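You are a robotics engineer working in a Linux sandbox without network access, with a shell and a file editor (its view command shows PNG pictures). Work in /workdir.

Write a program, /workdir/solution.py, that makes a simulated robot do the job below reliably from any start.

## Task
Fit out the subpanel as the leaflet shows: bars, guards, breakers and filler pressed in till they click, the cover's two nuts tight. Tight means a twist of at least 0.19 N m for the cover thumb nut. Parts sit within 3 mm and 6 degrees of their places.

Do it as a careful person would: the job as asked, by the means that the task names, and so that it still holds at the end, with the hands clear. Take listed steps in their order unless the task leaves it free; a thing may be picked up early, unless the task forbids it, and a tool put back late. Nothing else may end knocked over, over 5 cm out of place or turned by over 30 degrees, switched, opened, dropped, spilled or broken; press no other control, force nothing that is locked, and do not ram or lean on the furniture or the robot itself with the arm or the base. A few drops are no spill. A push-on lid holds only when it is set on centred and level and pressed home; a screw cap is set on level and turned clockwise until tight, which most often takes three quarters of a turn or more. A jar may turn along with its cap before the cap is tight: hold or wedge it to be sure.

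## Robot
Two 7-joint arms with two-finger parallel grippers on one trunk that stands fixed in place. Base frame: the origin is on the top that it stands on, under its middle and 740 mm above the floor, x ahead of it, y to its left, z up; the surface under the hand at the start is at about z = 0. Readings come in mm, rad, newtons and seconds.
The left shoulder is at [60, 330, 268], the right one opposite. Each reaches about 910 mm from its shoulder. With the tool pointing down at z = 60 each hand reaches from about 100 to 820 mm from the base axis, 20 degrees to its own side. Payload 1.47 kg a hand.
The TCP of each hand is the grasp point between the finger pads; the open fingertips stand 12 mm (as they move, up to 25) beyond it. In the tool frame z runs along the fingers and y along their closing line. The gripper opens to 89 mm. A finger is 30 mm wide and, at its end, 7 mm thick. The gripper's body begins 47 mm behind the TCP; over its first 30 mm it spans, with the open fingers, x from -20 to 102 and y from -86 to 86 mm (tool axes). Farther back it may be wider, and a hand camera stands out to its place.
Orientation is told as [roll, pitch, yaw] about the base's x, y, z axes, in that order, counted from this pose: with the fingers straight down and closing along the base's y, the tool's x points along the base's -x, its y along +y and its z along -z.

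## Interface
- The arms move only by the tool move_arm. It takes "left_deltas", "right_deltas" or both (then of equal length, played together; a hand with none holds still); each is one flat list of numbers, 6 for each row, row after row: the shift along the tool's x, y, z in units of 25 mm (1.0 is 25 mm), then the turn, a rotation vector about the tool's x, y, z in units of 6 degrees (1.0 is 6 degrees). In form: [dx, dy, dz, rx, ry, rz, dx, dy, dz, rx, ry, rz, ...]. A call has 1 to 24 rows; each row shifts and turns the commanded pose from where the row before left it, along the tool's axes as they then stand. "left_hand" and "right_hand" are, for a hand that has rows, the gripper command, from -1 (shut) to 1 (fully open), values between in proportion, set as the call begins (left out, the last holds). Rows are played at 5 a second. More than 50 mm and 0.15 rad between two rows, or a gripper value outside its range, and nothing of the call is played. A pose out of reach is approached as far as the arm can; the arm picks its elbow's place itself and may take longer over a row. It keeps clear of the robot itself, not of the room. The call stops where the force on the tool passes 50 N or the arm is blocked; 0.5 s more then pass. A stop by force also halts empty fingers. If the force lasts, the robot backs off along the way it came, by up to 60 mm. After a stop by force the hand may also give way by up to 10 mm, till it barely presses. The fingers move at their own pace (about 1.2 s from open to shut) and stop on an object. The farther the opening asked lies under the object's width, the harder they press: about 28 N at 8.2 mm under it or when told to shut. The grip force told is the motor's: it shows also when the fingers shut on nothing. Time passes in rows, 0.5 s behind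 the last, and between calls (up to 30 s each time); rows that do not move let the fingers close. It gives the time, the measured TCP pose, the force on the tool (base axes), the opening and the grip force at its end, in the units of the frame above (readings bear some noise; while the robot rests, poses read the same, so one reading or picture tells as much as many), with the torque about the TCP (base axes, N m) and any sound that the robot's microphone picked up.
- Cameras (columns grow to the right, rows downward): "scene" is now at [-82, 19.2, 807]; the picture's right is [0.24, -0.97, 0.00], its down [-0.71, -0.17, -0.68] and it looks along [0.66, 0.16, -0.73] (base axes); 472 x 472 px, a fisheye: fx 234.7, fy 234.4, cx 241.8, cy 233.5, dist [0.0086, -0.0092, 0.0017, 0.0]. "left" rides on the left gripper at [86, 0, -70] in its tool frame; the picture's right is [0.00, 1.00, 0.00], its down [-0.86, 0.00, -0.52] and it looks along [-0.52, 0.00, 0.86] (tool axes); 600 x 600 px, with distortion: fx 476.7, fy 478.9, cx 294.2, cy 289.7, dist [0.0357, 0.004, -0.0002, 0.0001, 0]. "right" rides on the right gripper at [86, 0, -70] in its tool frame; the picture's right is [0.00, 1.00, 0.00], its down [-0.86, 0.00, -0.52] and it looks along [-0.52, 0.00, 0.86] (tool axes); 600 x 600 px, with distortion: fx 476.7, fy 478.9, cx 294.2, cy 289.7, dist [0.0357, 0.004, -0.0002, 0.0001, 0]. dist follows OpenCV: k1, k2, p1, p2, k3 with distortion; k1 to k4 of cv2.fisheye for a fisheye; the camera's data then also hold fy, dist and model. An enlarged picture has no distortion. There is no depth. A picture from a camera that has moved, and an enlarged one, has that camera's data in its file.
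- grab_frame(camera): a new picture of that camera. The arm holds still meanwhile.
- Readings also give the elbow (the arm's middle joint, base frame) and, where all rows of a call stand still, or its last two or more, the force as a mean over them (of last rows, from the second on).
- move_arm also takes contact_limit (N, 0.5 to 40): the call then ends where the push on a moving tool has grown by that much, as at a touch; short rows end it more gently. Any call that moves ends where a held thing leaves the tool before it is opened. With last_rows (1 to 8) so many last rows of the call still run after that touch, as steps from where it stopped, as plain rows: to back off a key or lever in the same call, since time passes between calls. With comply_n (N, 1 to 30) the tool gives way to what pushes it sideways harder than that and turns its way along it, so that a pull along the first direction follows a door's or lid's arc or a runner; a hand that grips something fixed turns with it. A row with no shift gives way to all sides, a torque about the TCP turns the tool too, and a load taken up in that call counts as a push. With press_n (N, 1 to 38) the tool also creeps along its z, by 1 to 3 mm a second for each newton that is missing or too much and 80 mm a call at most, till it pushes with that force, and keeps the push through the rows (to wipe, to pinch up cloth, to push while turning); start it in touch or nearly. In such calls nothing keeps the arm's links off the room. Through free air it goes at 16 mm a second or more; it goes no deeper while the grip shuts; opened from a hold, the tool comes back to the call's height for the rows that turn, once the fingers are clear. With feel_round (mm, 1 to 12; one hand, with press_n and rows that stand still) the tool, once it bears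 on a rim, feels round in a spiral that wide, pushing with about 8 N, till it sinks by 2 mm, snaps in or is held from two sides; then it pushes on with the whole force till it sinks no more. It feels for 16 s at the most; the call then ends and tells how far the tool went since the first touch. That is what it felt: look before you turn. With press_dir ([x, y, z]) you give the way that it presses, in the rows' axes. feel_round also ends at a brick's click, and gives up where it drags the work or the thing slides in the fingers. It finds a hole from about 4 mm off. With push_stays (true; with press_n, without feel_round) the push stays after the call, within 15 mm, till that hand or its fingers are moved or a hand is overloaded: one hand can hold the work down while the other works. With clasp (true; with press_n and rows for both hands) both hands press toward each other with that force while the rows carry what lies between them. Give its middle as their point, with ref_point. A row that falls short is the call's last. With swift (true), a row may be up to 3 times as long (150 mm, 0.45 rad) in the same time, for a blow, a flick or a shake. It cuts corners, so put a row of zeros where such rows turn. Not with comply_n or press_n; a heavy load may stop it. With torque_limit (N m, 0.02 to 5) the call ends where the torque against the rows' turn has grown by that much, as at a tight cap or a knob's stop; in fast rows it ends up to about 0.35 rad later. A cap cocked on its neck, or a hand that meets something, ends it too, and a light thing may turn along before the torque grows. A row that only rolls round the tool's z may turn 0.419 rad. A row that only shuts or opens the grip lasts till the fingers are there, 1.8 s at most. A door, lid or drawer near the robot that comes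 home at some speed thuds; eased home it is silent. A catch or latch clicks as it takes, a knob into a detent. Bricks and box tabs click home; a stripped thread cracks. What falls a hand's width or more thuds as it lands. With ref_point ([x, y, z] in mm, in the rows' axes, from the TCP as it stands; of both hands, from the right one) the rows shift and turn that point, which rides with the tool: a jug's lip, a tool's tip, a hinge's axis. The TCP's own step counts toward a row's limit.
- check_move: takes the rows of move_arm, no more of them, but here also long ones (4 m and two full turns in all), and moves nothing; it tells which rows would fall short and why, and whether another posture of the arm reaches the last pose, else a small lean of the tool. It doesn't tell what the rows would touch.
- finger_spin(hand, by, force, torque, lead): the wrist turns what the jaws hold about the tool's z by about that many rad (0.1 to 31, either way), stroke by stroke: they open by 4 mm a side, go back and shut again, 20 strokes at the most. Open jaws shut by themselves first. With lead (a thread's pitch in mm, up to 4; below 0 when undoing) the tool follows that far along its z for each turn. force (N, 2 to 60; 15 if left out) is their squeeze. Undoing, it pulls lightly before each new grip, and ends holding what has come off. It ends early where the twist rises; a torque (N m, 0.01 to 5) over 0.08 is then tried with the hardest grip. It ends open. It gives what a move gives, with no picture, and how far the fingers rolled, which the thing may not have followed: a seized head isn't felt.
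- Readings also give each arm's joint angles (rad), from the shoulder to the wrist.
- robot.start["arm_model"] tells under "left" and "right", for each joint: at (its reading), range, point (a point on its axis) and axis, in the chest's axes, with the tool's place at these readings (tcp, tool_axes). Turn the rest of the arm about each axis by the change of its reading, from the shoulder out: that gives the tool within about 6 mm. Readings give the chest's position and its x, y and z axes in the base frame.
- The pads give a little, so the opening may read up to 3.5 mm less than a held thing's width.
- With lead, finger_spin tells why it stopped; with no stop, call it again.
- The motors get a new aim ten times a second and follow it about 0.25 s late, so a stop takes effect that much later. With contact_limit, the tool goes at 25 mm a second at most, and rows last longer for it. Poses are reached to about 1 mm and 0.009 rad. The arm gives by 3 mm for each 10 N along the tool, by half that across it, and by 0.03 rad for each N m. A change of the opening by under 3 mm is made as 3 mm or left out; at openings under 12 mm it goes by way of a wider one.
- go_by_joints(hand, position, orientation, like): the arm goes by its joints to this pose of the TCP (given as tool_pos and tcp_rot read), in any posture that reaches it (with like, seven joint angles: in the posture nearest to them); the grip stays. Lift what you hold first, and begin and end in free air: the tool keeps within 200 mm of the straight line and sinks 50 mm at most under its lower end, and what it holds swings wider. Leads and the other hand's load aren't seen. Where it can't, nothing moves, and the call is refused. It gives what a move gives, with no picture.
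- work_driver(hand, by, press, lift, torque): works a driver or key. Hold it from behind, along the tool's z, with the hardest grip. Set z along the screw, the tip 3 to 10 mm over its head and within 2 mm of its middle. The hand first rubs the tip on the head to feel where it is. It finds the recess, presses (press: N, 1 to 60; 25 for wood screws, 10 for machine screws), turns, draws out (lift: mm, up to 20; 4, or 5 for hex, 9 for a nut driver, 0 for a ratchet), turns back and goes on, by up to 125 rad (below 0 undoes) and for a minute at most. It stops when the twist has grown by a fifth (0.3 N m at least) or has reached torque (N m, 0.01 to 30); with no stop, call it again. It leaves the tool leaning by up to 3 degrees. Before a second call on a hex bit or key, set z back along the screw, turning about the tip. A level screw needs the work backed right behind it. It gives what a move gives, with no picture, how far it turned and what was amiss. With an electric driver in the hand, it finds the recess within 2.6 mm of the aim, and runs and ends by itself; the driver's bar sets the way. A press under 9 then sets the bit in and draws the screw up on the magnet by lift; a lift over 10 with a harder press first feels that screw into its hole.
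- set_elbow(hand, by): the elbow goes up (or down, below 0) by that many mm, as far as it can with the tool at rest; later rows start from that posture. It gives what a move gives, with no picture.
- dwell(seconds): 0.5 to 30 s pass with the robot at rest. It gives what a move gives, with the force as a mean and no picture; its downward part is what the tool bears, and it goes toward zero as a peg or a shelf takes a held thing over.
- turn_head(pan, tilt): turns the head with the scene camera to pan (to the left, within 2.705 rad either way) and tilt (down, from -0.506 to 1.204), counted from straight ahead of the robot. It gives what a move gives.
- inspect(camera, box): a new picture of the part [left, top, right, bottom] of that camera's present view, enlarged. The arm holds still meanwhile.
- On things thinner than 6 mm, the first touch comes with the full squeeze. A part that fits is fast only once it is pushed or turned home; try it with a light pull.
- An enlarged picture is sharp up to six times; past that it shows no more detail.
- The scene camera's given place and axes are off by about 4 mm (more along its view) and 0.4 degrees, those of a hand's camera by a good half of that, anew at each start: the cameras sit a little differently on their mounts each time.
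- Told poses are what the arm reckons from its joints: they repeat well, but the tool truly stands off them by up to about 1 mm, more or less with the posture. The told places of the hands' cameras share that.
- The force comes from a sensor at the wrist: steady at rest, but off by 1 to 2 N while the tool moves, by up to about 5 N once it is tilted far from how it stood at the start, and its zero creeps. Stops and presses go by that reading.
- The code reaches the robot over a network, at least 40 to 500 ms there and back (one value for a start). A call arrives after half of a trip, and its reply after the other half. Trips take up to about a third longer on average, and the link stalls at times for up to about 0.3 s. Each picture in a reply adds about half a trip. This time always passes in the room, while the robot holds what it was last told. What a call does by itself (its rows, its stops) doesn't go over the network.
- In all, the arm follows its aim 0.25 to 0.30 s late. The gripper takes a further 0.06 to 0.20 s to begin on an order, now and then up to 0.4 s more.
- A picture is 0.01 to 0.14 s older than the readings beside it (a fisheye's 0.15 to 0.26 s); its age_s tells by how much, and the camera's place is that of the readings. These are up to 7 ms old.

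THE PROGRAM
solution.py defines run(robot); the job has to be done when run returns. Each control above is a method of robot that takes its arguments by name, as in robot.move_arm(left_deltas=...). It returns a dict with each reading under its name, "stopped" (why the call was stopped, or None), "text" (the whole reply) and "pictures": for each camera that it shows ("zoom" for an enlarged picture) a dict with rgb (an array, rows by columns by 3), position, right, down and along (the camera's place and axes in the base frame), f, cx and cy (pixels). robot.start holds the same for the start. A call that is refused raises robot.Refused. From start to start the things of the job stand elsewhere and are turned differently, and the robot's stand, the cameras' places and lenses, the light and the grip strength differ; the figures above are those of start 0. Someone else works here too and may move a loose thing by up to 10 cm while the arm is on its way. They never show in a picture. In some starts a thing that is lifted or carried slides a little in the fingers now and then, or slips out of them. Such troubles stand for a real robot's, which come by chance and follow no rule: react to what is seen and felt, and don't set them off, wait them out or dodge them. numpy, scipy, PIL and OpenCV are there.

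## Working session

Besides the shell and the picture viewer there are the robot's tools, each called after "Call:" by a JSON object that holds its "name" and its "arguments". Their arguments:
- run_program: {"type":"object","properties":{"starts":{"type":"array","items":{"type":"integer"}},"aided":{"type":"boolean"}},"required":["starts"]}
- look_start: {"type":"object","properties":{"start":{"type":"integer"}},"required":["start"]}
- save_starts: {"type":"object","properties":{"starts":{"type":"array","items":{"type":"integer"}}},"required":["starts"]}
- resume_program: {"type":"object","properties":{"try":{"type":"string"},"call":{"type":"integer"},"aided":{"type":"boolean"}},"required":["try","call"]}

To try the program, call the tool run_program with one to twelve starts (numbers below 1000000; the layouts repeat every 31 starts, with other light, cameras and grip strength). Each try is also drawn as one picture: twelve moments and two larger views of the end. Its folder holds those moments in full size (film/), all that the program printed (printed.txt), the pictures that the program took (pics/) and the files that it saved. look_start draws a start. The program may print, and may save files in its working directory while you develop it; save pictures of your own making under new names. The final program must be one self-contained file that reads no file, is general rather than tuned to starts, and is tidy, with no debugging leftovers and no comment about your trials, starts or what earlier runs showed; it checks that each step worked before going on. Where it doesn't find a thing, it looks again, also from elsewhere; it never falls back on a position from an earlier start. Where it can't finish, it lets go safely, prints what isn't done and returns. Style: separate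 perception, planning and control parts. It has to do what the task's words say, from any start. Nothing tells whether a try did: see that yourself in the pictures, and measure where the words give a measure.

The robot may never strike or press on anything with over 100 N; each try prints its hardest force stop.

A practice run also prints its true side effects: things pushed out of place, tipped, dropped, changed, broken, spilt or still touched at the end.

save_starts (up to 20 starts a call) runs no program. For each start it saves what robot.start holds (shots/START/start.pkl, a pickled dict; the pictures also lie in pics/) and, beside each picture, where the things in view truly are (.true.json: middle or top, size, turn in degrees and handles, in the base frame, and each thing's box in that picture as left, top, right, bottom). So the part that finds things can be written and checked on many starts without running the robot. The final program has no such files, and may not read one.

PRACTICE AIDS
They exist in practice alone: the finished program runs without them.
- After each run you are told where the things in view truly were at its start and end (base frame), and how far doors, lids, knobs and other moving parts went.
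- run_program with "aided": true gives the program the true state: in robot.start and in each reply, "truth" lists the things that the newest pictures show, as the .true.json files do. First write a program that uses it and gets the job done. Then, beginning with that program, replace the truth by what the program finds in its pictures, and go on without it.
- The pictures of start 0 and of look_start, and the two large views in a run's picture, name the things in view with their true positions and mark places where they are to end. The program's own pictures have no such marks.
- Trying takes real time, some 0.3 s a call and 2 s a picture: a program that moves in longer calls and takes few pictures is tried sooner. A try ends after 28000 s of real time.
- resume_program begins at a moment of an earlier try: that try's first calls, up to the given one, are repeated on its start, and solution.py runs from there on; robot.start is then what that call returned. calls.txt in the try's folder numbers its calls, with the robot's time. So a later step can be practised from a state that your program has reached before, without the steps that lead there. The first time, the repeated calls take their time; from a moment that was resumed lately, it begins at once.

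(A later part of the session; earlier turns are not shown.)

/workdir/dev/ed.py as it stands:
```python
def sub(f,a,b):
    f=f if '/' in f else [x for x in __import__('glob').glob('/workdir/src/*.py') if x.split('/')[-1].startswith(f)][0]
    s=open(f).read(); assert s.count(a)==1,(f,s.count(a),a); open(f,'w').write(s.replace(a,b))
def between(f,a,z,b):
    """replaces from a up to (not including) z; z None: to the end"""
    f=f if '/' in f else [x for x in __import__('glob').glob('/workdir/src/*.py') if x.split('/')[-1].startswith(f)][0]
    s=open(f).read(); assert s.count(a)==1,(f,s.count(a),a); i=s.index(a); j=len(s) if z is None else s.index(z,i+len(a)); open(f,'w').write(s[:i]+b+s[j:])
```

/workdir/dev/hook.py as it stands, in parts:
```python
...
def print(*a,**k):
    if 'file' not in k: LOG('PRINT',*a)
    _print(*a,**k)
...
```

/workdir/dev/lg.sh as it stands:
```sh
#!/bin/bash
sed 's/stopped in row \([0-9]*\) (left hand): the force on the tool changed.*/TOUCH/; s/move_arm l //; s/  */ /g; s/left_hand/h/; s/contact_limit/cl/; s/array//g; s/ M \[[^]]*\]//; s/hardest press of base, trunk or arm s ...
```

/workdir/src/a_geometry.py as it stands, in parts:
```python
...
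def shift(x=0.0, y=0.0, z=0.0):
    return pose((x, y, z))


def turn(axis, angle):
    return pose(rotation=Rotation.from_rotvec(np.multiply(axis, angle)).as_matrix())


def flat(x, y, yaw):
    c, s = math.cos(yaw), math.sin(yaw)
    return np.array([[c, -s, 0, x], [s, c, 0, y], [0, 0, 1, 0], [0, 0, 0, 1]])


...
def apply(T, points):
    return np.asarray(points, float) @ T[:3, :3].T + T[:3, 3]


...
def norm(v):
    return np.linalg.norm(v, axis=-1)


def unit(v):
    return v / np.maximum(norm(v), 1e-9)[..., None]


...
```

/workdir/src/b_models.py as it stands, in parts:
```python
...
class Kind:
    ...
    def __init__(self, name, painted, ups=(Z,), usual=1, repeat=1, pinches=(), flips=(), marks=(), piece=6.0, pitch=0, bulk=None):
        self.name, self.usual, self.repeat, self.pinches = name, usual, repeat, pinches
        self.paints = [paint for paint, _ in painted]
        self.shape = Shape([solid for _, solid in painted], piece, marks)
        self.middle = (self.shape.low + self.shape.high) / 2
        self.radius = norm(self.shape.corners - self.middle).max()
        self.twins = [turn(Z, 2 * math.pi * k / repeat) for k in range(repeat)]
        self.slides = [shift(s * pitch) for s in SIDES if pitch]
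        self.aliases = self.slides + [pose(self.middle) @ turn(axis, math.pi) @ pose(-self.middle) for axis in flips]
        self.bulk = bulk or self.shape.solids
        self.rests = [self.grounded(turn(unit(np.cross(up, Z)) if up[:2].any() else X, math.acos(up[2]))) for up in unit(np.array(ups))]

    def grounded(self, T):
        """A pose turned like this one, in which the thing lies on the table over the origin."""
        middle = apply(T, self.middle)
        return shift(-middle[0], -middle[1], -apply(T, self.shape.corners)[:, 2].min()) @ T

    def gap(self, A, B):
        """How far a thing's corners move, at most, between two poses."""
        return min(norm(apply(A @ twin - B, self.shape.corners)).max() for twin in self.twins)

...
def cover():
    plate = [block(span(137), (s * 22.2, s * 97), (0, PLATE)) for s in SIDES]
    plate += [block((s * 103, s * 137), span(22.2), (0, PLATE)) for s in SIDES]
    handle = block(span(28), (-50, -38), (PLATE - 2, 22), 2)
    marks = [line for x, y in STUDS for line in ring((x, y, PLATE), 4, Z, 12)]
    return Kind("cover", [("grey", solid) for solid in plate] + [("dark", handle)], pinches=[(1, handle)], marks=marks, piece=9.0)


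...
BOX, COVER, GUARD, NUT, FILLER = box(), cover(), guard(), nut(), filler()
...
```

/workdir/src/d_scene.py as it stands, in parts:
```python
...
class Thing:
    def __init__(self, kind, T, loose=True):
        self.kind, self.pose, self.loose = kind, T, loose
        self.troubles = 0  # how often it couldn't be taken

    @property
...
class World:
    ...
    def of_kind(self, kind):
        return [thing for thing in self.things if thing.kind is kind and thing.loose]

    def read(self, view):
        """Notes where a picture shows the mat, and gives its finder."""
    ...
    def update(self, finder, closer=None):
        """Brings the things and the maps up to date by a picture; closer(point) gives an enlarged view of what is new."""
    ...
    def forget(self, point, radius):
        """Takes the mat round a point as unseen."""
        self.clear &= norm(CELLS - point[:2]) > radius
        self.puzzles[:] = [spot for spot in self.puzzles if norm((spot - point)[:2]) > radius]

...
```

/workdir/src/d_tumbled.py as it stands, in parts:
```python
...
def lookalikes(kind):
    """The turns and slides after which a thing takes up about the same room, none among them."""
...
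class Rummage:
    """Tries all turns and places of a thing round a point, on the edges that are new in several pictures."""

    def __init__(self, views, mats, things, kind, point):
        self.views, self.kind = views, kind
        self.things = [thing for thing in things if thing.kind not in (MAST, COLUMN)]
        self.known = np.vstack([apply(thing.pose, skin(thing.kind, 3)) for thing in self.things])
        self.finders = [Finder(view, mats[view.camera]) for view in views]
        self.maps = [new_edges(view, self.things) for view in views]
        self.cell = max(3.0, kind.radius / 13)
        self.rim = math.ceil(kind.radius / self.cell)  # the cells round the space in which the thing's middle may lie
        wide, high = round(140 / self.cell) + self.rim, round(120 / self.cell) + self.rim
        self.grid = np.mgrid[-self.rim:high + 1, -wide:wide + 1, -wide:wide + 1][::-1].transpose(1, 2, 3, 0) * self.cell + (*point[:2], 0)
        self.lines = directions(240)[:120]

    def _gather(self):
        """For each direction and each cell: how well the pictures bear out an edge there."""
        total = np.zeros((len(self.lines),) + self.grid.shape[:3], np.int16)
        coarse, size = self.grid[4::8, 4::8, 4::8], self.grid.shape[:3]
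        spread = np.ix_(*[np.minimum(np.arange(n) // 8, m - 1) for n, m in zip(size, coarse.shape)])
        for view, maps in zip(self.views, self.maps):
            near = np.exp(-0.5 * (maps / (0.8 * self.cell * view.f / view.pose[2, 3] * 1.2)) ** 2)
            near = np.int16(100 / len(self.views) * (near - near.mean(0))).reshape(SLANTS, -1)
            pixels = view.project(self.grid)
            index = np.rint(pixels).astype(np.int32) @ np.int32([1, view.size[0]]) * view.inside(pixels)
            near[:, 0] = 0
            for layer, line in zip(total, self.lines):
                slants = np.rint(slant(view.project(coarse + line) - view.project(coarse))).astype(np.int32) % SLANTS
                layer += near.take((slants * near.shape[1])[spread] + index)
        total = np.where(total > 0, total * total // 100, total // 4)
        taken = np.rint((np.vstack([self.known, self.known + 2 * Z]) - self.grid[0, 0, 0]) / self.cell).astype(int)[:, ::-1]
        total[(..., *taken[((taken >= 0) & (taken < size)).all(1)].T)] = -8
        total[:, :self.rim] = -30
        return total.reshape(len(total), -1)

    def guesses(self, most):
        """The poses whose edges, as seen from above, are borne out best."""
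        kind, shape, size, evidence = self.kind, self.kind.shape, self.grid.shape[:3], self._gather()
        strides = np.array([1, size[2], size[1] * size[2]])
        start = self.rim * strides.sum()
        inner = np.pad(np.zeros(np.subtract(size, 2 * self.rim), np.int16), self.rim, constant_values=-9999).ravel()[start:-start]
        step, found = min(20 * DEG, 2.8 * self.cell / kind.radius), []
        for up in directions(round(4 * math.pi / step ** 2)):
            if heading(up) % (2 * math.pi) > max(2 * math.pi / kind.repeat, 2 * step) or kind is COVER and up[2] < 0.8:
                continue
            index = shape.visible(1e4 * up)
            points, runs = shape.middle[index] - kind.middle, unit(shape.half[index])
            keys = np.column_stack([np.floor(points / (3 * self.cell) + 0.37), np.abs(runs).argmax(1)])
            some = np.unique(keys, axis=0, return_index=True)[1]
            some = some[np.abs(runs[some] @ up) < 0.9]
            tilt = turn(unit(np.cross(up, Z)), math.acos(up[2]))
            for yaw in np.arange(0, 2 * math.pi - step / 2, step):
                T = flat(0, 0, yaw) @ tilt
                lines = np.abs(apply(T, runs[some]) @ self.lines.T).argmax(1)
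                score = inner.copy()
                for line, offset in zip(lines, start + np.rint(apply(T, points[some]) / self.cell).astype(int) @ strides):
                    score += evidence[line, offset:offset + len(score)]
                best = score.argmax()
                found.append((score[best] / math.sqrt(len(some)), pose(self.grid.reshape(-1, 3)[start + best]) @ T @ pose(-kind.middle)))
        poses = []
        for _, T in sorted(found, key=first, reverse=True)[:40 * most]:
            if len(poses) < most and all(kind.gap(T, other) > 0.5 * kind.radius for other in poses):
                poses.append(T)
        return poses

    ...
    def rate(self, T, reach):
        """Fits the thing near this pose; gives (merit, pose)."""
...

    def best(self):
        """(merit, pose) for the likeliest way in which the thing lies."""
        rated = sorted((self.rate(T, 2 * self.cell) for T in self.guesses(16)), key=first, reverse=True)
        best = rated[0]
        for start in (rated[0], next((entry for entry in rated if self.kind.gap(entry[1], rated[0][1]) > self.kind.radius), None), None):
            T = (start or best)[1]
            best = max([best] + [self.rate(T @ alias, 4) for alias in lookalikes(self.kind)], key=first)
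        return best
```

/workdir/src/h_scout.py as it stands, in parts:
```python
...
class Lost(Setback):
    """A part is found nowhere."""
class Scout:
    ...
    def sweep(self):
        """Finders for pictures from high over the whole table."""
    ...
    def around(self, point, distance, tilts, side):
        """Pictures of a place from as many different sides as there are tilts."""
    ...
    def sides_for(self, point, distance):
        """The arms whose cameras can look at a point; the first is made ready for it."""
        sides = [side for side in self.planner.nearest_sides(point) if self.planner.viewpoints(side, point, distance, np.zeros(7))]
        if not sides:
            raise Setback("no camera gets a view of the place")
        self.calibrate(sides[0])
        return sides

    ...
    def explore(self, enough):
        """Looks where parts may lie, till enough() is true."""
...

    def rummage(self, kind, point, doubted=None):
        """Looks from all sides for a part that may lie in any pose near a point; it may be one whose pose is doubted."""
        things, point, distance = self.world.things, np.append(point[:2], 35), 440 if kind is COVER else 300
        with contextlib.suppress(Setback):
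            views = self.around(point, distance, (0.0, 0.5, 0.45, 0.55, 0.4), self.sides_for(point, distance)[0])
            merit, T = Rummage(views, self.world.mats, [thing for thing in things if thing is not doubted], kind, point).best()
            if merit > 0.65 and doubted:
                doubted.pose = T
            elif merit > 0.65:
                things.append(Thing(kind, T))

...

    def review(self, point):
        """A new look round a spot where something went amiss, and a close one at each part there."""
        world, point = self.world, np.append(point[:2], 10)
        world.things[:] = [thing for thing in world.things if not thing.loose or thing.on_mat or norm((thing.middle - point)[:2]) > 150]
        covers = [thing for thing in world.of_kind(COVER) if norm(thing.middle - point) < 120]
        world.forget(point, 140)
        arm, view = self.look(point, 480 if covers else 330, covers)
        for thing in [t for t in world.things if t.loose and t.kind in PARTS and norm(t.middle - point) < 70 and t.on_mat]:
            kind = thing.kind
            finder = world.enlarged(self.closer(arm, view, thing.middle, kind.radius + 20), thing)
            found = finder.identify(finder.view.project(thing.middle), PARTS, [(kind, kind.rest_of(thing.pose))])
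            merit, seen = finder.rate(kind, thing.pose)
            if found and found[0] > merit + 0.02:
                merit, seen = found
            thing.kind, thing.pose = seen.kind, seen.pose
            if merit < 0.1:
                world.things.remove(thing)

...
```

View /tmp/m.png

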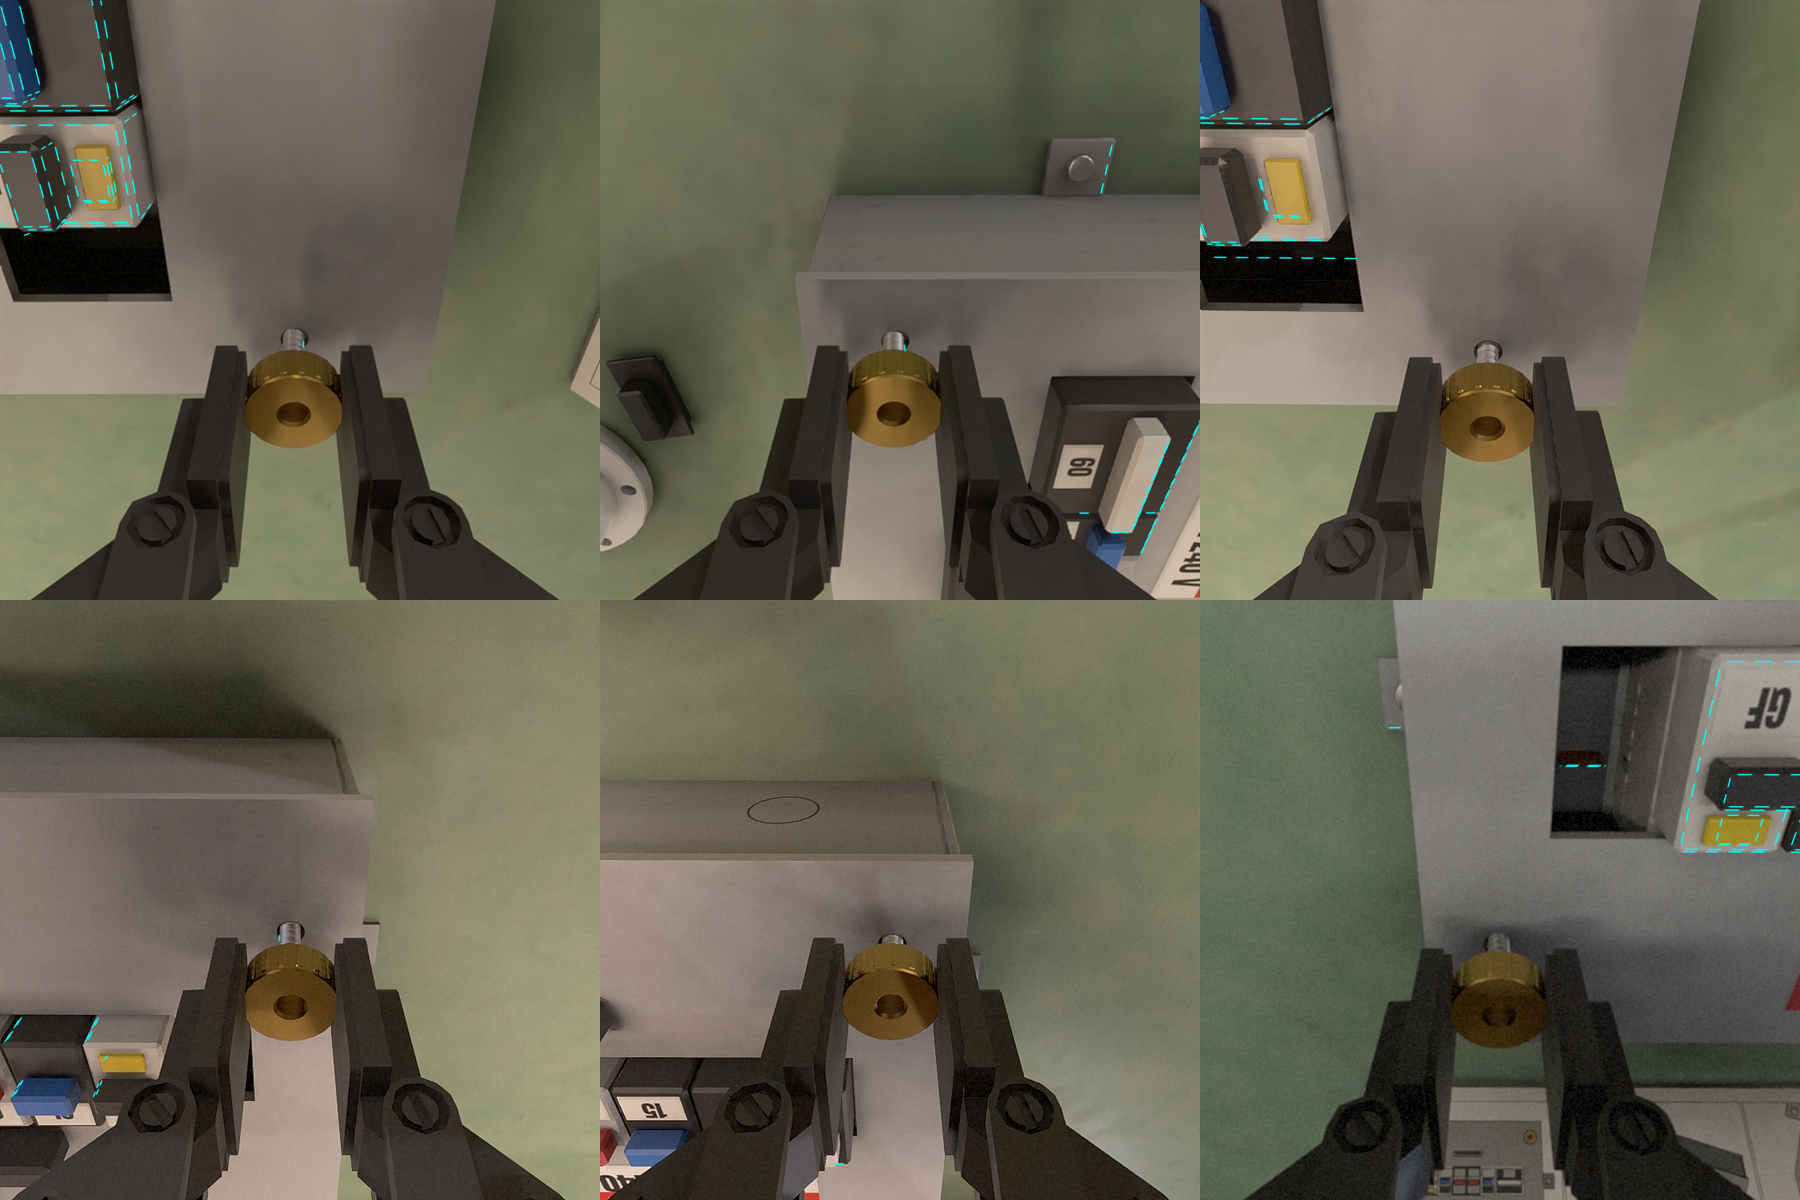

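```bash
cd /workdir; python3 - <<'E'
import re,glob,collections
D=collections.defaultdict(list)
for run in sorted(glob.glob('runs/03[45]_start*')):
    log=open(run+'/log.txt').read()
    for m in re.finditer(r'MOVE ([a-z ]+?) (left|right) from [^\n]* w (\d+)/(\d+)',log):
        rest=log[m.end():]; rest=rest[:rest.find('STEP')]; w=int(m.group(3))
        for h,r in re.findall(r"_hand': ([-\d.]+)\}[^\n]* w ([\d.]+)",rest):
            if abs((float(h)+1)*44.5-max(0,w-12))<1: D[m.group(1).split()[-1],w].append(round(float(r)-w,1)); break
import numpy as np
for k,v in sorted(D.items()): v=sorted(v); print(k,len(v),v[:6],np.median(v),v[-4:])
E
dev/lg.sh 035_start53 | grep -E "STEP|MOVE|PRINT|FAILED|reviewed|RUMM|in hand guard|FORCED" | awk -F'[][ ]' '$2>=245 && $2<=1270' | grep -v STEP | cut -c1-190 | head -90
```

```text
('bar', 13) 82 [-0.3, -0.3, -0.3, -0.3, -0.3, -0.3] 0.05 [0.3, 0.3, 0.3, 0.3]
('bar', 16) 60 [-0.2, -0.2, -0.2, -0.2, -0.2, -0.2] 0.0 [0.1, 0.1, 0.1, 0.1]
('bar', 72) 4 [-15.3, -3.1, 0.0, 0.0] -1.55 [-15.3, -3.1, 0.0, 0.0]
('breaker', 42) 153 [-0.1, -0.1, -0.1, -0.1, -0.1, -0.1] 0.0 [0.2, 0.2, 0.2, 0.2]
('breaker', 50) 2 [-0.5, -0.3] -0.4 [-0.5, -0.3]
('breaker', 64) 1 [0.1] 0.1 [0.1]
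('breaker', 72) 117 [-0.2, -0.2, -0.2, -0.2, -0.2, -0.2] 0.0 [0.2, 0.3, 0.4, 0.4]
('breaker', 73) 2 [-0.1, -0.1] -0.1 [-0.1, -0.1]
('cover', 12) 15 [-0.2, -0.1, -0.1, -0.1, 0.0, 0.0] 0.0 [0.0, 0.0, 0.2, 0.2]
('filler', 12) 3 [-0.1, 0.0, 0.0] 0.0 [-0.1, 0.0, 0.0]
('filler', 24) 3 [-12.1, -0.1, 0.0] -0.1 [-12.1, -0.1, 0.0]
('filler', 32) 14 [-0.2, -0.1, -0.1, -0.1, -0.1, 0.0] 0.0 [0.1, 0.1, 0.1, 0.1]
('guard', 22) 66 [-3.3, -3.3, -3.3, -3.3, -3.3, -3.3] 0.0 [0.1, 0.1, 0.1, 0.3]
('nut', 24) 36 [-2.1, -2.1, -2.0, -2.0, -2.0, -1.9] -1.2 [-0.1, 0.0, 0.1, 0.1]
[246 497s 1723] MOVE guard left from [392.21 199.22 9.5 ] r0 final lean 0>0 w 22/36 to [ 396.4 -170.01 39. ]
[258 518s 1783] PRINT left guard: the part slipped out of the fingers
[263 524s 1812] reviewed [435.5 35.6 139.5] [('blue breaker', 1, ([409.81, 87.91, 12. ])), ('guard', 0, ([492.84, 165.33, 9.5 ]))] [('neutral bar', [396.0, -80.0, 44.0], 0), ('lug guard', [4
[265 524s 1820] MOVE guard left from [492.84 165.33 9.5 ] r0 rest 0 lean -0>-0 w 22/36 to [296. 92. 0.]
[278 552s 1908] in hand guard [-0.43 -0.2 -0.47 -0.03 -1.83 -0.06] sup 0.48 seen 28 [0.11 0.16 0.29]
[284 559s 1931] MOVE guard left from [296. 92. 9.5] r0 final lean 0>0 w 22/36 to [ 396.4 -170.01 39. ]
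[289 568s 1955] PRINT left guard: the part has moved
[294 575s 1980] reviewed [296. 92. 9.5] [('red breaker', 1, ([295.14, 228.61, 12. ])), ('ground fault breaker', 1, ([166.19, 11.64, 12. ])), ('nut', 0, ([173.5 , 121.77, 7. ])), ('blue break
[296 575s 1986] MOVE guard left from [296.12 87.64 9.5 ] r0 final lean 0>0 w 22/36 to [ 396.4 -170.01 39. ]
[309 598s 2058] in hand guard [ 0.07 0. 0.06 -0.1 -6.56 0.13] sup 0.65 seen 23 [0.09 0.45 0.29]
[316 606s 2092] in hand guard [ 0.11 -0. 0.12 0.05 0.78 -0.02] sup 0.64 seen 23 [0.1 0.45 0.3 ]
[323 615s 2129] in hand guard [0.01 0. 0.01 0.04 0.1 0. ] sup 0.63 seen 23 [0.1 0.45 0.3 ]
[330 623s 2166] in hand guard [-0.52 -0. -0.53 -0.12 -4.87 0.14] sup 0.61 seen 23 [0.1 0.45 0.29]
[337 631s 2200] in hand guard [ 0.48 0. 0.47 0.04 4.42 -0.01] sup 0.61 seen 23 [0.1 0.45 0.3 ]
[344 640s 2235] in hand guard [ 0.01 -0. 0.02 0.11 0.09 -0.06] sup 0.61 seen 23 [0.1 0.45 0.3 ]
[355 656s 2304] in hand guard [-0.77 -0. -0.71 0.06 10.91 -0.04] sup 0.52 seen 23 [0.13 0.45 0.3 ]
[359 663s 2326] PRINT left guard: the part doesn't go home
[363 671s 2350] reviewed [ 396.4 -170.01 39. ] [] [('neutral bar', [396.0, -80.0, 44.0], 0), ('ground bar', [264.0, -175.0, 44.0], 0)]
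[365 671s 2354] MOVE guard left from [298.67 86.6 9.5 ] r0 final lean -0>0 w 22/36 to [ 396.4 -170.01 39. ]
[378 694s 2434] in hand guard [ 0.11 0. 0.08 -0.07 -5.05 0.11] sup 0.66 seen 23 [0.1 0.45 0.3 ]
[383 700s 2463] in hand guard [ 0.85 -0. 0.87 0.21 0.48 -0.18] sup 0.62 seen 23 [0.1 0.45 0.57]
[388 706s 2491] in hand guard [-0.24 0. -0.22 -0.02 -2.65 0.02] sup 0.66 seen 23 [0.09 0.45 0.29]
[395 714s 2531] in hand guard [ 0.23 -0. 0.21 0.17 2.82 -0.13] sup 0.61 seen 23 [0.1 0.45 0.3 ]
[402 723s 2567] in hand guard [-0.34 -0. -0.31 -0.2 -3.67 0.28] sup 0.65 seen 23 [0.09 0.45 0.29]
[409 731s 2602] in hand guard [ 0.32 -0. 0.31 0.16 3.3 -0.1 ] sup 0.60 seen 23 [0.1 0.45 0.29]
[420 748s 2673] in hand guard [ 0.04 0. -0.05 0.26 1.92 -0.19] sup 0.62 seen 23 [0.09 0.45 0.29]
[424 754s 2695] PRINT left guard: the part doesn't go home
[428 763s 2721] reviewed [ 396.4 -170.01 39. ] [] [('neutral bar', [396.0, -80.0, 44.0], 0), ('ground bar', [264.0, -175.0, 44.0], 0)]
[437 784s 2782] MOVE guard left from [299.24 85.06 9.5 ] r0 final lean -0>0 w 22/36 to [ 396.4 -170.01 39. ]
[443 795s 2813] PRINT left guard: the part has moved
[448 803s 2841] reviewed [299.24 85.06 9.5 ] [('red breaker', 1, ([295.14, 228.61, 12. ])), ('ground fault breaker', 1, ([166.21, 11.79, 12. ])), ('nut', 0, ([173.56, 121.86, 7. ])), ('blue 
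[450 803s 2847] MOVE guard left from [297.98 85.31 9.5 ] r0 final lean 0>0 w 22/36 to [ 396.4 -170.01 39. ]
[463 827s 2919] in hand guard [-0.41 0. -0.4 0.08 -5.08 -0.04] sup 0.64 seen 23 [0.1 0.45 0.29]
[470 835s 2959] in hand guard [-0.33 0. -0.37 0.05 -8.75 -0.08] sup 0.60 seen 23 [0.1 0.45 0.29]
[477 844s 2993] in hand guard [ 0.23 -0. 0.27 -0.2 7.22 0.24] sup 0.59 seen 23 [0.1 0.45 0.3 ]
[484 853s 3028] in hand guard [ 0.02 -0. 0.02 0.06 0.56 -0. ] sup 0.59 seen 23 [0.1 0.45 0.3 ]
[489 860s 3055] in hand guard [-0.23 0. -0.28 0.14 -7.69 -0.21] sup 0.59 seen 23 [0.09 0.45 0.29]
[496 868s 3095] in hand guard [ 0.27 -0. 0.26 0.01 7.24 0.05] sup 0.59 seen 23 [0.1 0.45 0.3 ]
[507 886s 3166] in hand guard [ 0.34 -0. 0.32 -0.02 6.15 0.03] sup 0.51 seen 20 [0.12 0.45 0.3 ]
[511 893s 3187] PRINT left guard: the part doesn't go home
[515 900s 3209] reviewed [ 396.4 -170.01 39. ] [] [('neutral bar', [396.0, -80.0, 44.0], 0), ('ground bar', [264.0, -175.0, 44.0], 0)]
[517 900s 3214] MOVE guard left from [300.1 84.46 9.5 ] r0 final lean -0>0 w 22/36 to [ 396.4 -170.01 39. ]
[530 922s 3281] in hand guard [ 1.69 0. 0.74 -0.22 -3.87 0.3 ] sup 0.58 seen 23 [0.1 0.45 0.76]
[537 931s 3313] in hand guard [-0.71 -0. -0.65 -0.04 -7.25 0.07] sup 0.59 seen 23 [0.1 0.45 0.29]
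[542 937s 3341] in hand guard [ 0.6 -0. 0.58 0.18 5.76 -0.14] sup 0.58 seen 23 [0.11 0.45 0.3 ]
[549 946s 3378] in hand guard [ 0.03 0. 0.02 0.12 0.61 -0.07] sup 0.60 seen 23 [0.1 0.45 0.29]
[556 954s 3413] in hand guard [-0.43 -0. -0.41 -0.18 -4.32 0.23] sup 0.58 seen 23 [0.1 0.45 0.29]
[561 961s 3439] in hand guard [ 0.41 0. 0.38 0.23 4.29 -0.16] sup 0.56 seen 23 [0.1 0.45 0.29]
[570 975s 3499] in hand guard [ 0.02 0. -0.07 0.3 3.52 -0.28] sup 0.59 seen 20 [0.11 0.45 0.29]
[574 982s 3518] PRINT left guard: the part doesn't go home
[578 990s 3539] reviewed [ 396.4 -170.01 39. ] [] [('neutral bar', [396.0, -80.0, 44.0], 0), ('ground bar', [264.0, -175.0, 44.0], 0)]
[580 990s 3543] MOVE guard left from [301.1 83.29 9.5 ] r0 final lean -0>0 w 22/36 to [ 396.4 -170.01 39. ]
[593 1011s 3609] in hand guard [-0.19 0. -0.17 0.18 -4.97 -0.14] sup 0.65 seen 23 [0.09 0.45 0.29]
[600 1020s 3646] in hand guard [-0.43 0. -0.43 -0.14 -4.32 0.2 ] sup 0.61 seen 23 [0.1 0.45 0.3 ]
[605 1026s 3672] in hand guard [ 0.32 -0. 0.32 0. 2.88 0.03] sup 0.59 seen 23 [0.1 0.45 0.3 ]
[611 1034s 3704] in hand guard [ 0.01 -0. 0.02 0.1 0.14 -0.06] sup 0.58 seen 23 [0.1 0.45 0.29]
[616 1041s 3732] in hand guard [-0.02 -0. -0.01 0.07 0.19 -0.02] sup 0.62 seen 23 [0.1 0.45 0.29]
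[621 1047s 3759] in hand guard [ 0.01 0. 0.01 0.09 0.13 -0.03] sup 0.60 seen 23 [0.1 0.45 0.3 ]
[632 1064s 3832] in hand guard [-0.02 0. -0.03 0.23 1.33 -0.21] sup 0.58 seen 23 [0.1 0.45 0.3 ]
[636 1071s 3854] PRINT left guard: the part doesn't go home
[640 1079s 3879] reviewed [ 396.4 -170.01 39. ] [] [('neutral bar', [396.0, -80.0, 44.0], 0), ('ground bar', [264.0, -175.0, 44.0], 0)]
[642 1079s 3883] MOVE guard left from [301.74 82.38 9.5 ] r0 final lean -0>0 w 22/36 to [ 396.4 -170.01 39. ]
[655 1101s 3961] in hand guard [ 0.23 0. 0.18 -0.17 -7.39 0.22] sup 0.63 seen 23 [0.1 0.45 0.29]
[661 1109s 3994] in hand guard [ 0.1 -0. 0.1 0.13 2.2 -0.12] sup 0.55 seen 23 [0.1 0.45 0.29]
[667 1116s 4030] in hand guard [ 0.06 0. 0.05 0.01 -0.79 0.02] sup 0.59 seen 23 [0.1 0.45 0.3 ]
[674 1125s 4065] in hand guard [-0. 0. -0.01 -0.01 0.2 0.05] sup 0.58 seen 23 [0.1 0.45 0.3 ]
[681 1134s 4101] in hand guard [-0.05 0. -0.05 0.03 0.52 0. ] sup 0.56 seen 23 [0.1 0.45 0.3 ]
[688 1142s 4139] in hand guard [ -0.56 0. -0.62 -0.02 -11.5 0.01] sup 0.58 seen 23 [0.09 0.45 0.29]
[699 1159s 4214] in hand guard [ 0.64 -0. 0.65 -0.15 10.19 0.18] sup 0.48 seen 23 [0.11 0.45 0.3 ]
[703 1166s 4236] PRINT left guard: the part doesn't go home
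[707 1173s 4259] reviewed [ 396.4 -170.01 39. ] [] [('neutral bar', [396.0, -80.0, 44.0], 0), ('ground bar', [264.0, -175.0, 44.0], 0)]
[709 1173s 4263] MOVE guard left from [301.32 81.72 9.5 ] r0 final lean -0>0 w 22/36 to [ 396.4 -170.01 39. ]
[722 1195s 4332] in hand guard [ 0.36 0. 0.32 -0.06 -7.41 0.09] sup 0.65 seen 23 [0.1 0.45 0.29]
[727 1202s 4362] in hand guard [0.19 0. 0.18 0.06 1.74 0.01] sup 0.60 seen 23 [0.1 0.45 0.3 ]
[732 1208s 4389] in hand guard [-0.29 0. -0.31 -0.1 -3.04 0.1 ] sup 0.58 seen 23 [0.1 0.45 0.29]
[737 1215s 4418] in hand guard [ 0.29 -0. 0.29 0.11 2.88 -0.07] sup 0.59 seen 23 [0.1 0.45 0.29]
[744 1223s 4454] in hand guard [-0.01 0. -0.01 0.12 0.1 -0.09] sup 0.60 seen 23 [0.1 0.45 0.3 ]
[751 1232s 4489] in hand guard [ 0. 0. -0.01 0.01 -0.03 0.04] sup 0.60 seen 23 [0.1 0.45 0.3 ]
[760 1247s 4557] in hand guard [ 0.05 0. 0.04 0.11 0.68 -0.05] sup 0.57 seen 23 [0.1 0.45 0.3 ]
[764 1253s 4578] PRINT left guard: the part doesn't go home
[768 1261s 4601] reviewed [ 396.4 -170.01 39. ] [] [('neutral bar', [396.0, -80.0, 44.0], 0), ('ground bar', [264.0, -175.0, 44.0], 0)]
[770 1261s 4605] MOVE guard left from [300.3 80.91 9.5 ] r0 final lean -0>0 w 22/36 to [ 396.4 -170.01 39. ]
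[783 1282s 4673] in hand guard [ 0.94 -0. 0.94 0.04 0.4 -0.08] sup 0.59 seen 20 [0.13 0.45 0.62]
[788 1289s 4702] in hand guard [-0.07 -0. -0.07 0.01 -0.47 -0. ] sup 0.60 seen 20 [0.12 0.45 0.3 ]
[793 1296s 4730] in hand guard [ 0. -0. -0. -0.03 0.01 0.03] sup 0.59 seen 20 [0.12 0.45 0.3 ]
[800 1305s 4766] in hand guard [ 0. 0. 0.02 -0.03 0.47 0.03] sup 0.61 seen 20 [0.12 0.45 0.3 ]
[807 1314s 4801] in hand guard [-0.06 -0. -0.09 0.06 -0.37 -0.06] sup 0.59 seen 20 [0.12 0.45 0.3 ]
[814 1322s 4837] in hand guard [ 0.04 -0. 0.02 0.02 -0.09 -0. ] sup 0.57 seen 20 [0.12 0.45 0.3 ]
[825 1340s 4905] in hand guard [ 0.04 -0. 0.06 0.1 2.57 -0.09] sup 0.55 seen 20 [0.13 0.45 0.3 ]
[829 1346s 4928] PRINT left guard: the part doesn't go home
```

```bash
cd /workdir; dev/lg.sh 035_start53 | grep -E "STEP|MOVE|PRINT|FAILED|reviewed|RUMM|in hand|FORCED|pregrasp|TOUCH [TF]" | awk -F'[][ ]' '$2>=830' | grep -v "in hand guard.*sup 0.[56]" | cut -c1-200 | awk -F'[][ ]' '$2>=940' | head -70; dev/lg.sh 035_start53 | grep "in hand guard" | tail -12
```

```text
[941 1511s 5528] TOUCH True [-0.08 0.52 16.53] False
[948 1520s 5566] TOUCH True [-0.54 0.41 16.49] False
[955 1528s 5605] TOUCH True [ 0.18 -0.29 16.5 ] False
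[964 1544s 5674] TOUCH True [ 1.04 -0.64 3.67] False
[966 1548s 5682] PRINT right guard: the part doesn't go home
[972 1564s 5731] reviewed [ 396.53 -215.01 39. ] [] [('neutral bar', [396.0, -80.0, 44.0], 0), ('ground bar', [264.0, -175.0, 44.0], 0)]
[972 1564s 5731] STEP right guard
[976 1571s 5752] MOVE guard left from [303.09 77.74 9.5 ] r0 final lean 0>0 w 22/36 to [ 396.53 -215.01 39. ]
[981 1583s 5783] pregrasp guard 6 merit 0.49 moved [-0.94 -1.43 0.41] 1.8
[981 1583s 5783] pregrasp guard 20 merit 0.49 moved [-0.98 -1.42 0.44] 1.9
[991 1600s 5847] TOUCH True [ 0.55 -0.14 16.78] False
[996 1606s 5876] TOUCH True [ 0.4 -0.52 16.74] False
[1001 1613s 5905] TOUCH True [ 0.32 -0.24 16.52] False
[1008 1622s 5944] TOUCH True [ 0.65 0.31 16.8 ] False
[1013 1628s 5974] TOUCH True [ 0.55 -0.26 16.74] False
[1020 1637s 6014] TOUCH True [ 0.87 -0.53 16.65] False
[1029 1652s 6082] TOUCH True [0.66 0.43 3.9 ] False
[1031 1655s 6092] PRINT right guard: the part doesn't go home
[1037 1669s 6133] reviewed [ 396.53 -215.01 39. ] [] [('neutral bar', [396.0, -80.0, 44.0], 0), ('ground bar', [264.0, -175.0, 44.0], 0)]
[1037 1669s 6133] STEP right guard
[1041 1675s 6155] MOVE guard left from [302.15 76.31 9.5 ] r0 final lean 0>0 w 22/36 to [ 396.53 -215.01 39. ]
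[1046 1685s 6182] pregrasp guard 6 merit 0.47 moved [-1.5 -0.1 0.01] 1.5
[1046 1685s 6182] pregrasp guard 20 merit 0.45 moved [-1.97 -3.41 0.82] 4.3
[1056 1701s 6250] TOUCH True [ 0.37 0.01 16.16] False
[1061 1708s 6283] TOUCH True [ 0.17 -0.27 17.73] False
[1066 1715s 6315] TOUCH True [ 0.51 -0.7 16.24] False
[1073 1724s 6356] TOUCH True [-0.13 -0.67 17.11] False
[1080 1732s 6397] TOUCH True [ 0.54 -0.33 17.02] False
[1085 1739s 6428] TOUCH True [ 0.47 -0.41 16.56] False
[1092 1751s 6481] in hand guard [-1.07 -0. -0.96 0.08 7.95 -0.08] sup 0.49 seen 23 [0.13 0.45 0.67]
[1094 1754s 6494] TOUCH True [ 0.47 -0.99 5.23] False
[1096 1757s 6502] PRINT right guard: the part doesn't go home
[1102 1773s 6549] reviewed [ 396.53 -215.01 39. ] [] [('neutral bar', [396.0, -80.0, 44.0], 0), ('ground bar', [264.0, -175.0, 44.0], 0)]
[1108 1789s 6599] STEP right guard
[1110 1789s 6606] MOVE guard left from [298.28 73.47 9.5 ] r0 final lean -0>0 w 22/36 to [ 396.53 -215.01 39. ]
[1115 1799s 6631] pregrasp guard 6 merit 0.34 moved [ 2.05 -2.65 0.62] 3.5
[1115 1799s 6631] pregrasp guard 20 merit 0.35 moved [ 2.32 -2.7 0.55] 3.9
[1115 1799s 6631] PRINT right guard: the part has moved
[1120 1808s 6666] reviewed [298.28 73.47 9.5 ] [('red breaker', 1, ([295.14, 228.61, 12. ])), ('ground fault breaker', 1, ([165.99, 11.41, 12. ])), ('nut', 0, ([173.54, 121.58, 7. ])), ('blue breaker'
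[1120 1808s 6666] STEP right guard
[1122 1808s 6676] MOVE guard left from [298.31 74.58 9.5 ] r0 final lean 0>0 w 22/36 to [ 396.53 -215.01 39. ]
[1127 1820s 6701] pregrasp guard 6 merit 0.41 moved [ 4.02 -1.07 -0.03] 4.2
[1127 1820s 6702] pregrasp guard 20 merit 0.39 moved [ 3.59 -4.34 -0.22] 5.7
[1139 1840s 6784] TOUCH True [-0.09 -0.35 16.35] False
[1146 1848s 6823] TOUCH True [-0.33 0.04 16.16] False
[1151 1855s 6853] TOUCH True [ 0.55 -0.12 15.93] False
[1158 1864s 6889] TOUCH True [-0.65 -0.21 16.21] False
[1164 1872s 6922] TOUCH True [ 0.05 -0.64 15.82] False
[1171 1880s 6963] TOUCH True [-0.18 -0.63 15.98] False
[1176 1889s 7004] PRINT right guard: the part slipped out of the fingers
[1181 1905s 7064] reviewed [ 398.2 -217.2 92.5] [] [('neutral bar', [396.0, -80.0, 44.0], 0), ('ground bar', [264.0, -175.0, 44.0], 0)]
[1181 1905s 7064] STEP right guard
[1185 1912s 7094] MOVE guard left from [170.32 250.04 9.5 ] r0 final lean 0>0 w 22/36 to [ 396.53 -215.01 39. ]
[1193 1926s 7134] pregrasp guard 6 merit 0.76 moved [-1.85 -0.64 0.47] 2.3
[1193 1926s 7134] pregrasp guard 20 merit 0.76 moved [-1.86 -0.66 0.45] 2.3
[1209 1946s 7234] in hand guard [ 0.01 -0.17 -0.08 -0.1 -0.71 -0. ] sup 0.84 seen 26 [0.1 0.16 0.29]
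[1213 1952s 7264] TOUCH False [ 0.27 -0.5 3.63] False
[1220 1962s 7296] TOUCH False [ 0.18 -0.7 2.23] False
[1225 1969s 7321] STEP main breaker in bay 1
[1227 1969s 7337] MOVE main breaker left from [619.65 204.57 25. ] r1 rest 0 lean -30>60 w 72/86 to [632. 172. 0.]
[1234 1987s 7372] pregrasp main breaker 6 merit 0.80 moved [0.67 0.63 0.81] 1.4
[1234 1987s 7372] pregrasp main breaker 20 merit 0.80 moved [0.67 0.63 0.82] 1.4
[1234 1987s 7373] pregrasp main breaker 3 merit 0.68 moved [-0. -0.04 -0.03] 0.1
[1245 2010s 7452] in hand main breaker [ 0.19 -0.22 0.08 0.16 2. -0.24] sup 0.71 seen 166 [0.04 0.09 0.14]
[1247 2013s 7462] TOUCH True [ 0.47 -0.53 4.72] True
[1249 2016s 7469] STEP main breaker in bay 1
[1251 2016s 7473] MOVE main breaker left from [632. 172. 36.5] r0 final lean 0>0 w 42/56 to [330.09 -64.01 19. ]
[1258 2032s 7510] pregrasp main breaker 6 merit 0.69 moved [ 0.47 -0.49 1.3 ] 1.7
[1258 2032s 7510] pregrasp main breaker 20 merit 0.69 moved [ 0.47 -0.49 1.29] 1.7
[1258 2032s 7511] pregrasp main breaker 3 merit 0.60 moved [-0.05 0.04 0.04] 0.1
[1064 1711s 6297] in hand guard [ 0.53 0. 0.53 -0.13 5.09 0.12] sup 0.56 seen 20 [0.12 0.45 0.3 ]
[1069 1718s 6329] in hand guard [-0.32 -0. -0.31 0.16 -3.06 -0.12] sup 0.61 seen 23 [0.09 0.45 0.29]
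[1076 1726s 6371] in hand guard [-0.15 -0. -0.15 -0.14 -1.58 0.13] sup 0.59 seen 23 [0.09 0.45 0.29]
[1083 1735s 6411] in hand guard [ 0.38 0. 0.3 -0.07 3.46 0.08] sup 0.57 seen 20 [0.11 0.45 0.29]
[1092 1751s 6481] in hand guard [-1.07 -0. -0.96 0.08 7.95 -0.08] sup 0.49 seen 23 [0.13 0.45 0.67]
[1135 1833s 6759] in hand guard [ 0.03 0. 0. -0.12 -8.19 0.2 ] sup 0.60 seen 23 [0.09 0.45 0.29]
[1142 1842s 6797] in hand guard [ 0.23 0. 0.22 0.07 1.61 -0.01] sup 0.60 seen 23 [0.1 0.45 0.29]
[1149 1851s 6838] in hand guard [ 0.03 0. 0.01 0.07 0.21 -0.03] sup 0.60 seen 23 [0.1 0.45 0.3 ]
[1154 1858s 6866] in hand guard [-0.06 0. -0.06 -0.08 -0.24 0.12] sup 0.61 seen 23 [0.1 0.45 0.3 ]
[1161 1867s 6902] in hand guard [ 0.06 0. 0.04 0.16 0.28 -0.11] sup 0.60 seen 23 [0.1 0.45 0.29]
[1167 1874s 6935] in hand guard [-0.02 0. -0.02 0.12 -0.17 -0.09] sup 0.61 seen 23 [0.1 0.45 0.3 ]
[1209 1946s 7234] in hand guard [ 0.01 -0.17 -0.08 -0.1 -0.71 -0. ] sup 0.84 seen 26 [0.1 0.16 0.29]
```

```bash
cd /workdir; export OMP_NUM_THREADS=1 OPENBLAS_NUM_THREADS=1; python3 - <<'E'
import sys; sys.path.insert(0,'dev')
from ed import *
# ---- rummage: lean memory, a window of any size, a pose to start from
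sub('d_tum','''    """Tries all turns and places of a thing round a point, on the edges that are new in several pictures."""

    def __init__(self, views, mats, things, kind, point):''','''    """Tries all turns and places of a thing within reach of a point, on the edges that are new in several pictures."""

    def __init__(self, views, mats, things, kind, point, reach):''')
sub('d_tum','wide, high = round(140 / self.cell) + self.rim','wide, high = round(reach / self.cell) + self.rim')
sub('d_tum','total = np.zeros((len(self.lines),) + self.grid.shape[:3], np.int16)','total = np.zeros((len(self.lines),) + self.grid.shape[:3], np.int8)')
sub('d_tum','near = np.int16(100 / len(self.views)','near = np.int8(100 / len(self.views)')
sub('d_tum','''        total = np.where(total > 0, total * total // 100, total // 4)
''','''        for layer in total:
            layer[:] = np.where(layer > 0, np.int16(layer) ** 2 // 100, layer // 4)
''')
sub('d_tum','''    def best(self):
        """(merit, pose) for the likeliest way in which the thing lies."""
        rated = sorted((self.rate(T, 2 * self.cell) for T in self.guesses(16)), key=first, reverse=True)''','''    def best(self, supposed=()):
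        """(merit, pose) for the likeliest way in which the thing lies, the supposed poses among them."""
        rated = sorted((self.rate(T, 2 * self.cell) for T in [*supposed, *self.guesses(16)]), key=first, reverse=True)''')
sub('d_tum','''for alias in lookalikes(self.kind)], key=first)
        return best''','''for alias in lookalikes(self.kind)], key=first)
        return best[0], self.kind.settled(best[1])''')
sub('a_geo','''def flat(x, y, yaw):''','''def righting(up):
    """The least turn that makes this direction point up."""
    return turn(unit(np.cross(up, Z)) if up[:2].any() else X, math.acos(np.clip(up[2], -1, 1)))


def flat(x, y, yaw):''')
sub('b_mod','''[self.grounded(turn(unit(np.cross(up, Z)) if up[:2].any() else X, math.acos(up[2]))) for up in unit(np.array(ups))]''','[self.grounded(righting(up)) for up in unit(np.array(ups))]')
sub('d_tum','''            tilt = turn(unit(np.cross(up, Z)), math.acos(up[2]))
''','''            tilt = righting(up)
''')
sub('b_mod','''    def gap(self, A, B):''','''    def settled(self, T):
        """This pose, or the rest on the table that it is very near to."""
        up = max(((rest @ twin)[2, :3] for rest in self.rests for twin in self.twins), key=T[2, :3].dot)
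        rest = shift(*apply(T, self.middle)[:2]) @ self.grounded(righting(T[:3, :3] @ up) @ T)
        return rest if self.gap(rest, T) < 2.5 else T

    def gap(self, A, B):''')
sub('d_scene','''        self.troubles = 0  # how often it couldn't be taken
''','''        self.troubles = 0  # how often a move with it went wrong
        self.revisions = 0  # how often its pose was corrected since it was last put down
''')
# ---- scout
between('h_sc','    def rummage(self, kind, point, doubted=None):','    def review(self, point):','''    def rummage(self, kind, point, reach=140, doubted=None):
        """Looks from all sides for a part that may lie in any pose near a point; it may be one whose pose is doubted."""
        things, point, distance = self.world.things, np.append(point[:2], 35), 440 if kind is COVER else 300
        with contextlib.suppress(Setback):
            views = self.around(point, distance, (0.0, 0.5, 0.45, 0.55, 0.4), self.sides_for(point, distance)[0])
            others = [thing for thing in things if thing is not doubted]
            merit, T = Rummage(views, self.world.mats, others, kind, point, reach).best([doubted.pose] if doubted else [])
            if merit > 0.65 and doubted:
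                doubted.pose = T
            elif merit > 0.65:
                things.append(Thing(kind, T))

    def search(self, kind, count=1, spot=None):
        """Looks till so many such parts are known: by the spot where one went, on the mat, in the box, then everywhere."""
        world, box, seen = self.world, self.world.box.middle, self.world.clear.copy()

        def enough():
            return len(world.of_kind(kind)) >= count

        def efforts():
            yield
            if spot is not None:
                if norm((spot - box)[:2]) < 200:
                    yield self.rummage(kind, box + 0.4 * (spot - box))
                world.forget(spot, 280)
            for places in ([box] + [cover.middle for cover in world.of_kind(COVER) if kind is not COVER], [] if spot is None else [spot]):
                yield self.explore(enough)
                for puzzle in world.puzzles_near(box if spot is None else spot)[:3]:
                    yield self.rummage(kind, puzzle, 60)
                for place in places:
                    yield self.rummage(kind, place)
                if places[:1] and places[0] is box:
                    world.forget(box, math.inf)
                    for finder in self.sweep():
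                        world.update(finder)
        found = any(enough() for _ in efforts())
        world.clear |= seen & ~world.strange
        if not found:
            raise Lost(f"a {kind.name} isn't in sight")

''')
E
grep -n "def search" -A32 src/h_scout.py | head -5
```

```text
147:    def search(self, kind, count=1, spot=None):
148-        """Looks till so many such parts are known: by the spot where one went, on the mat, in the box, then everywhere."""
149-        world, box, seen = self.world, self.world.box.middle, self.world.clear.copy()
150-
151-        def enough():
```

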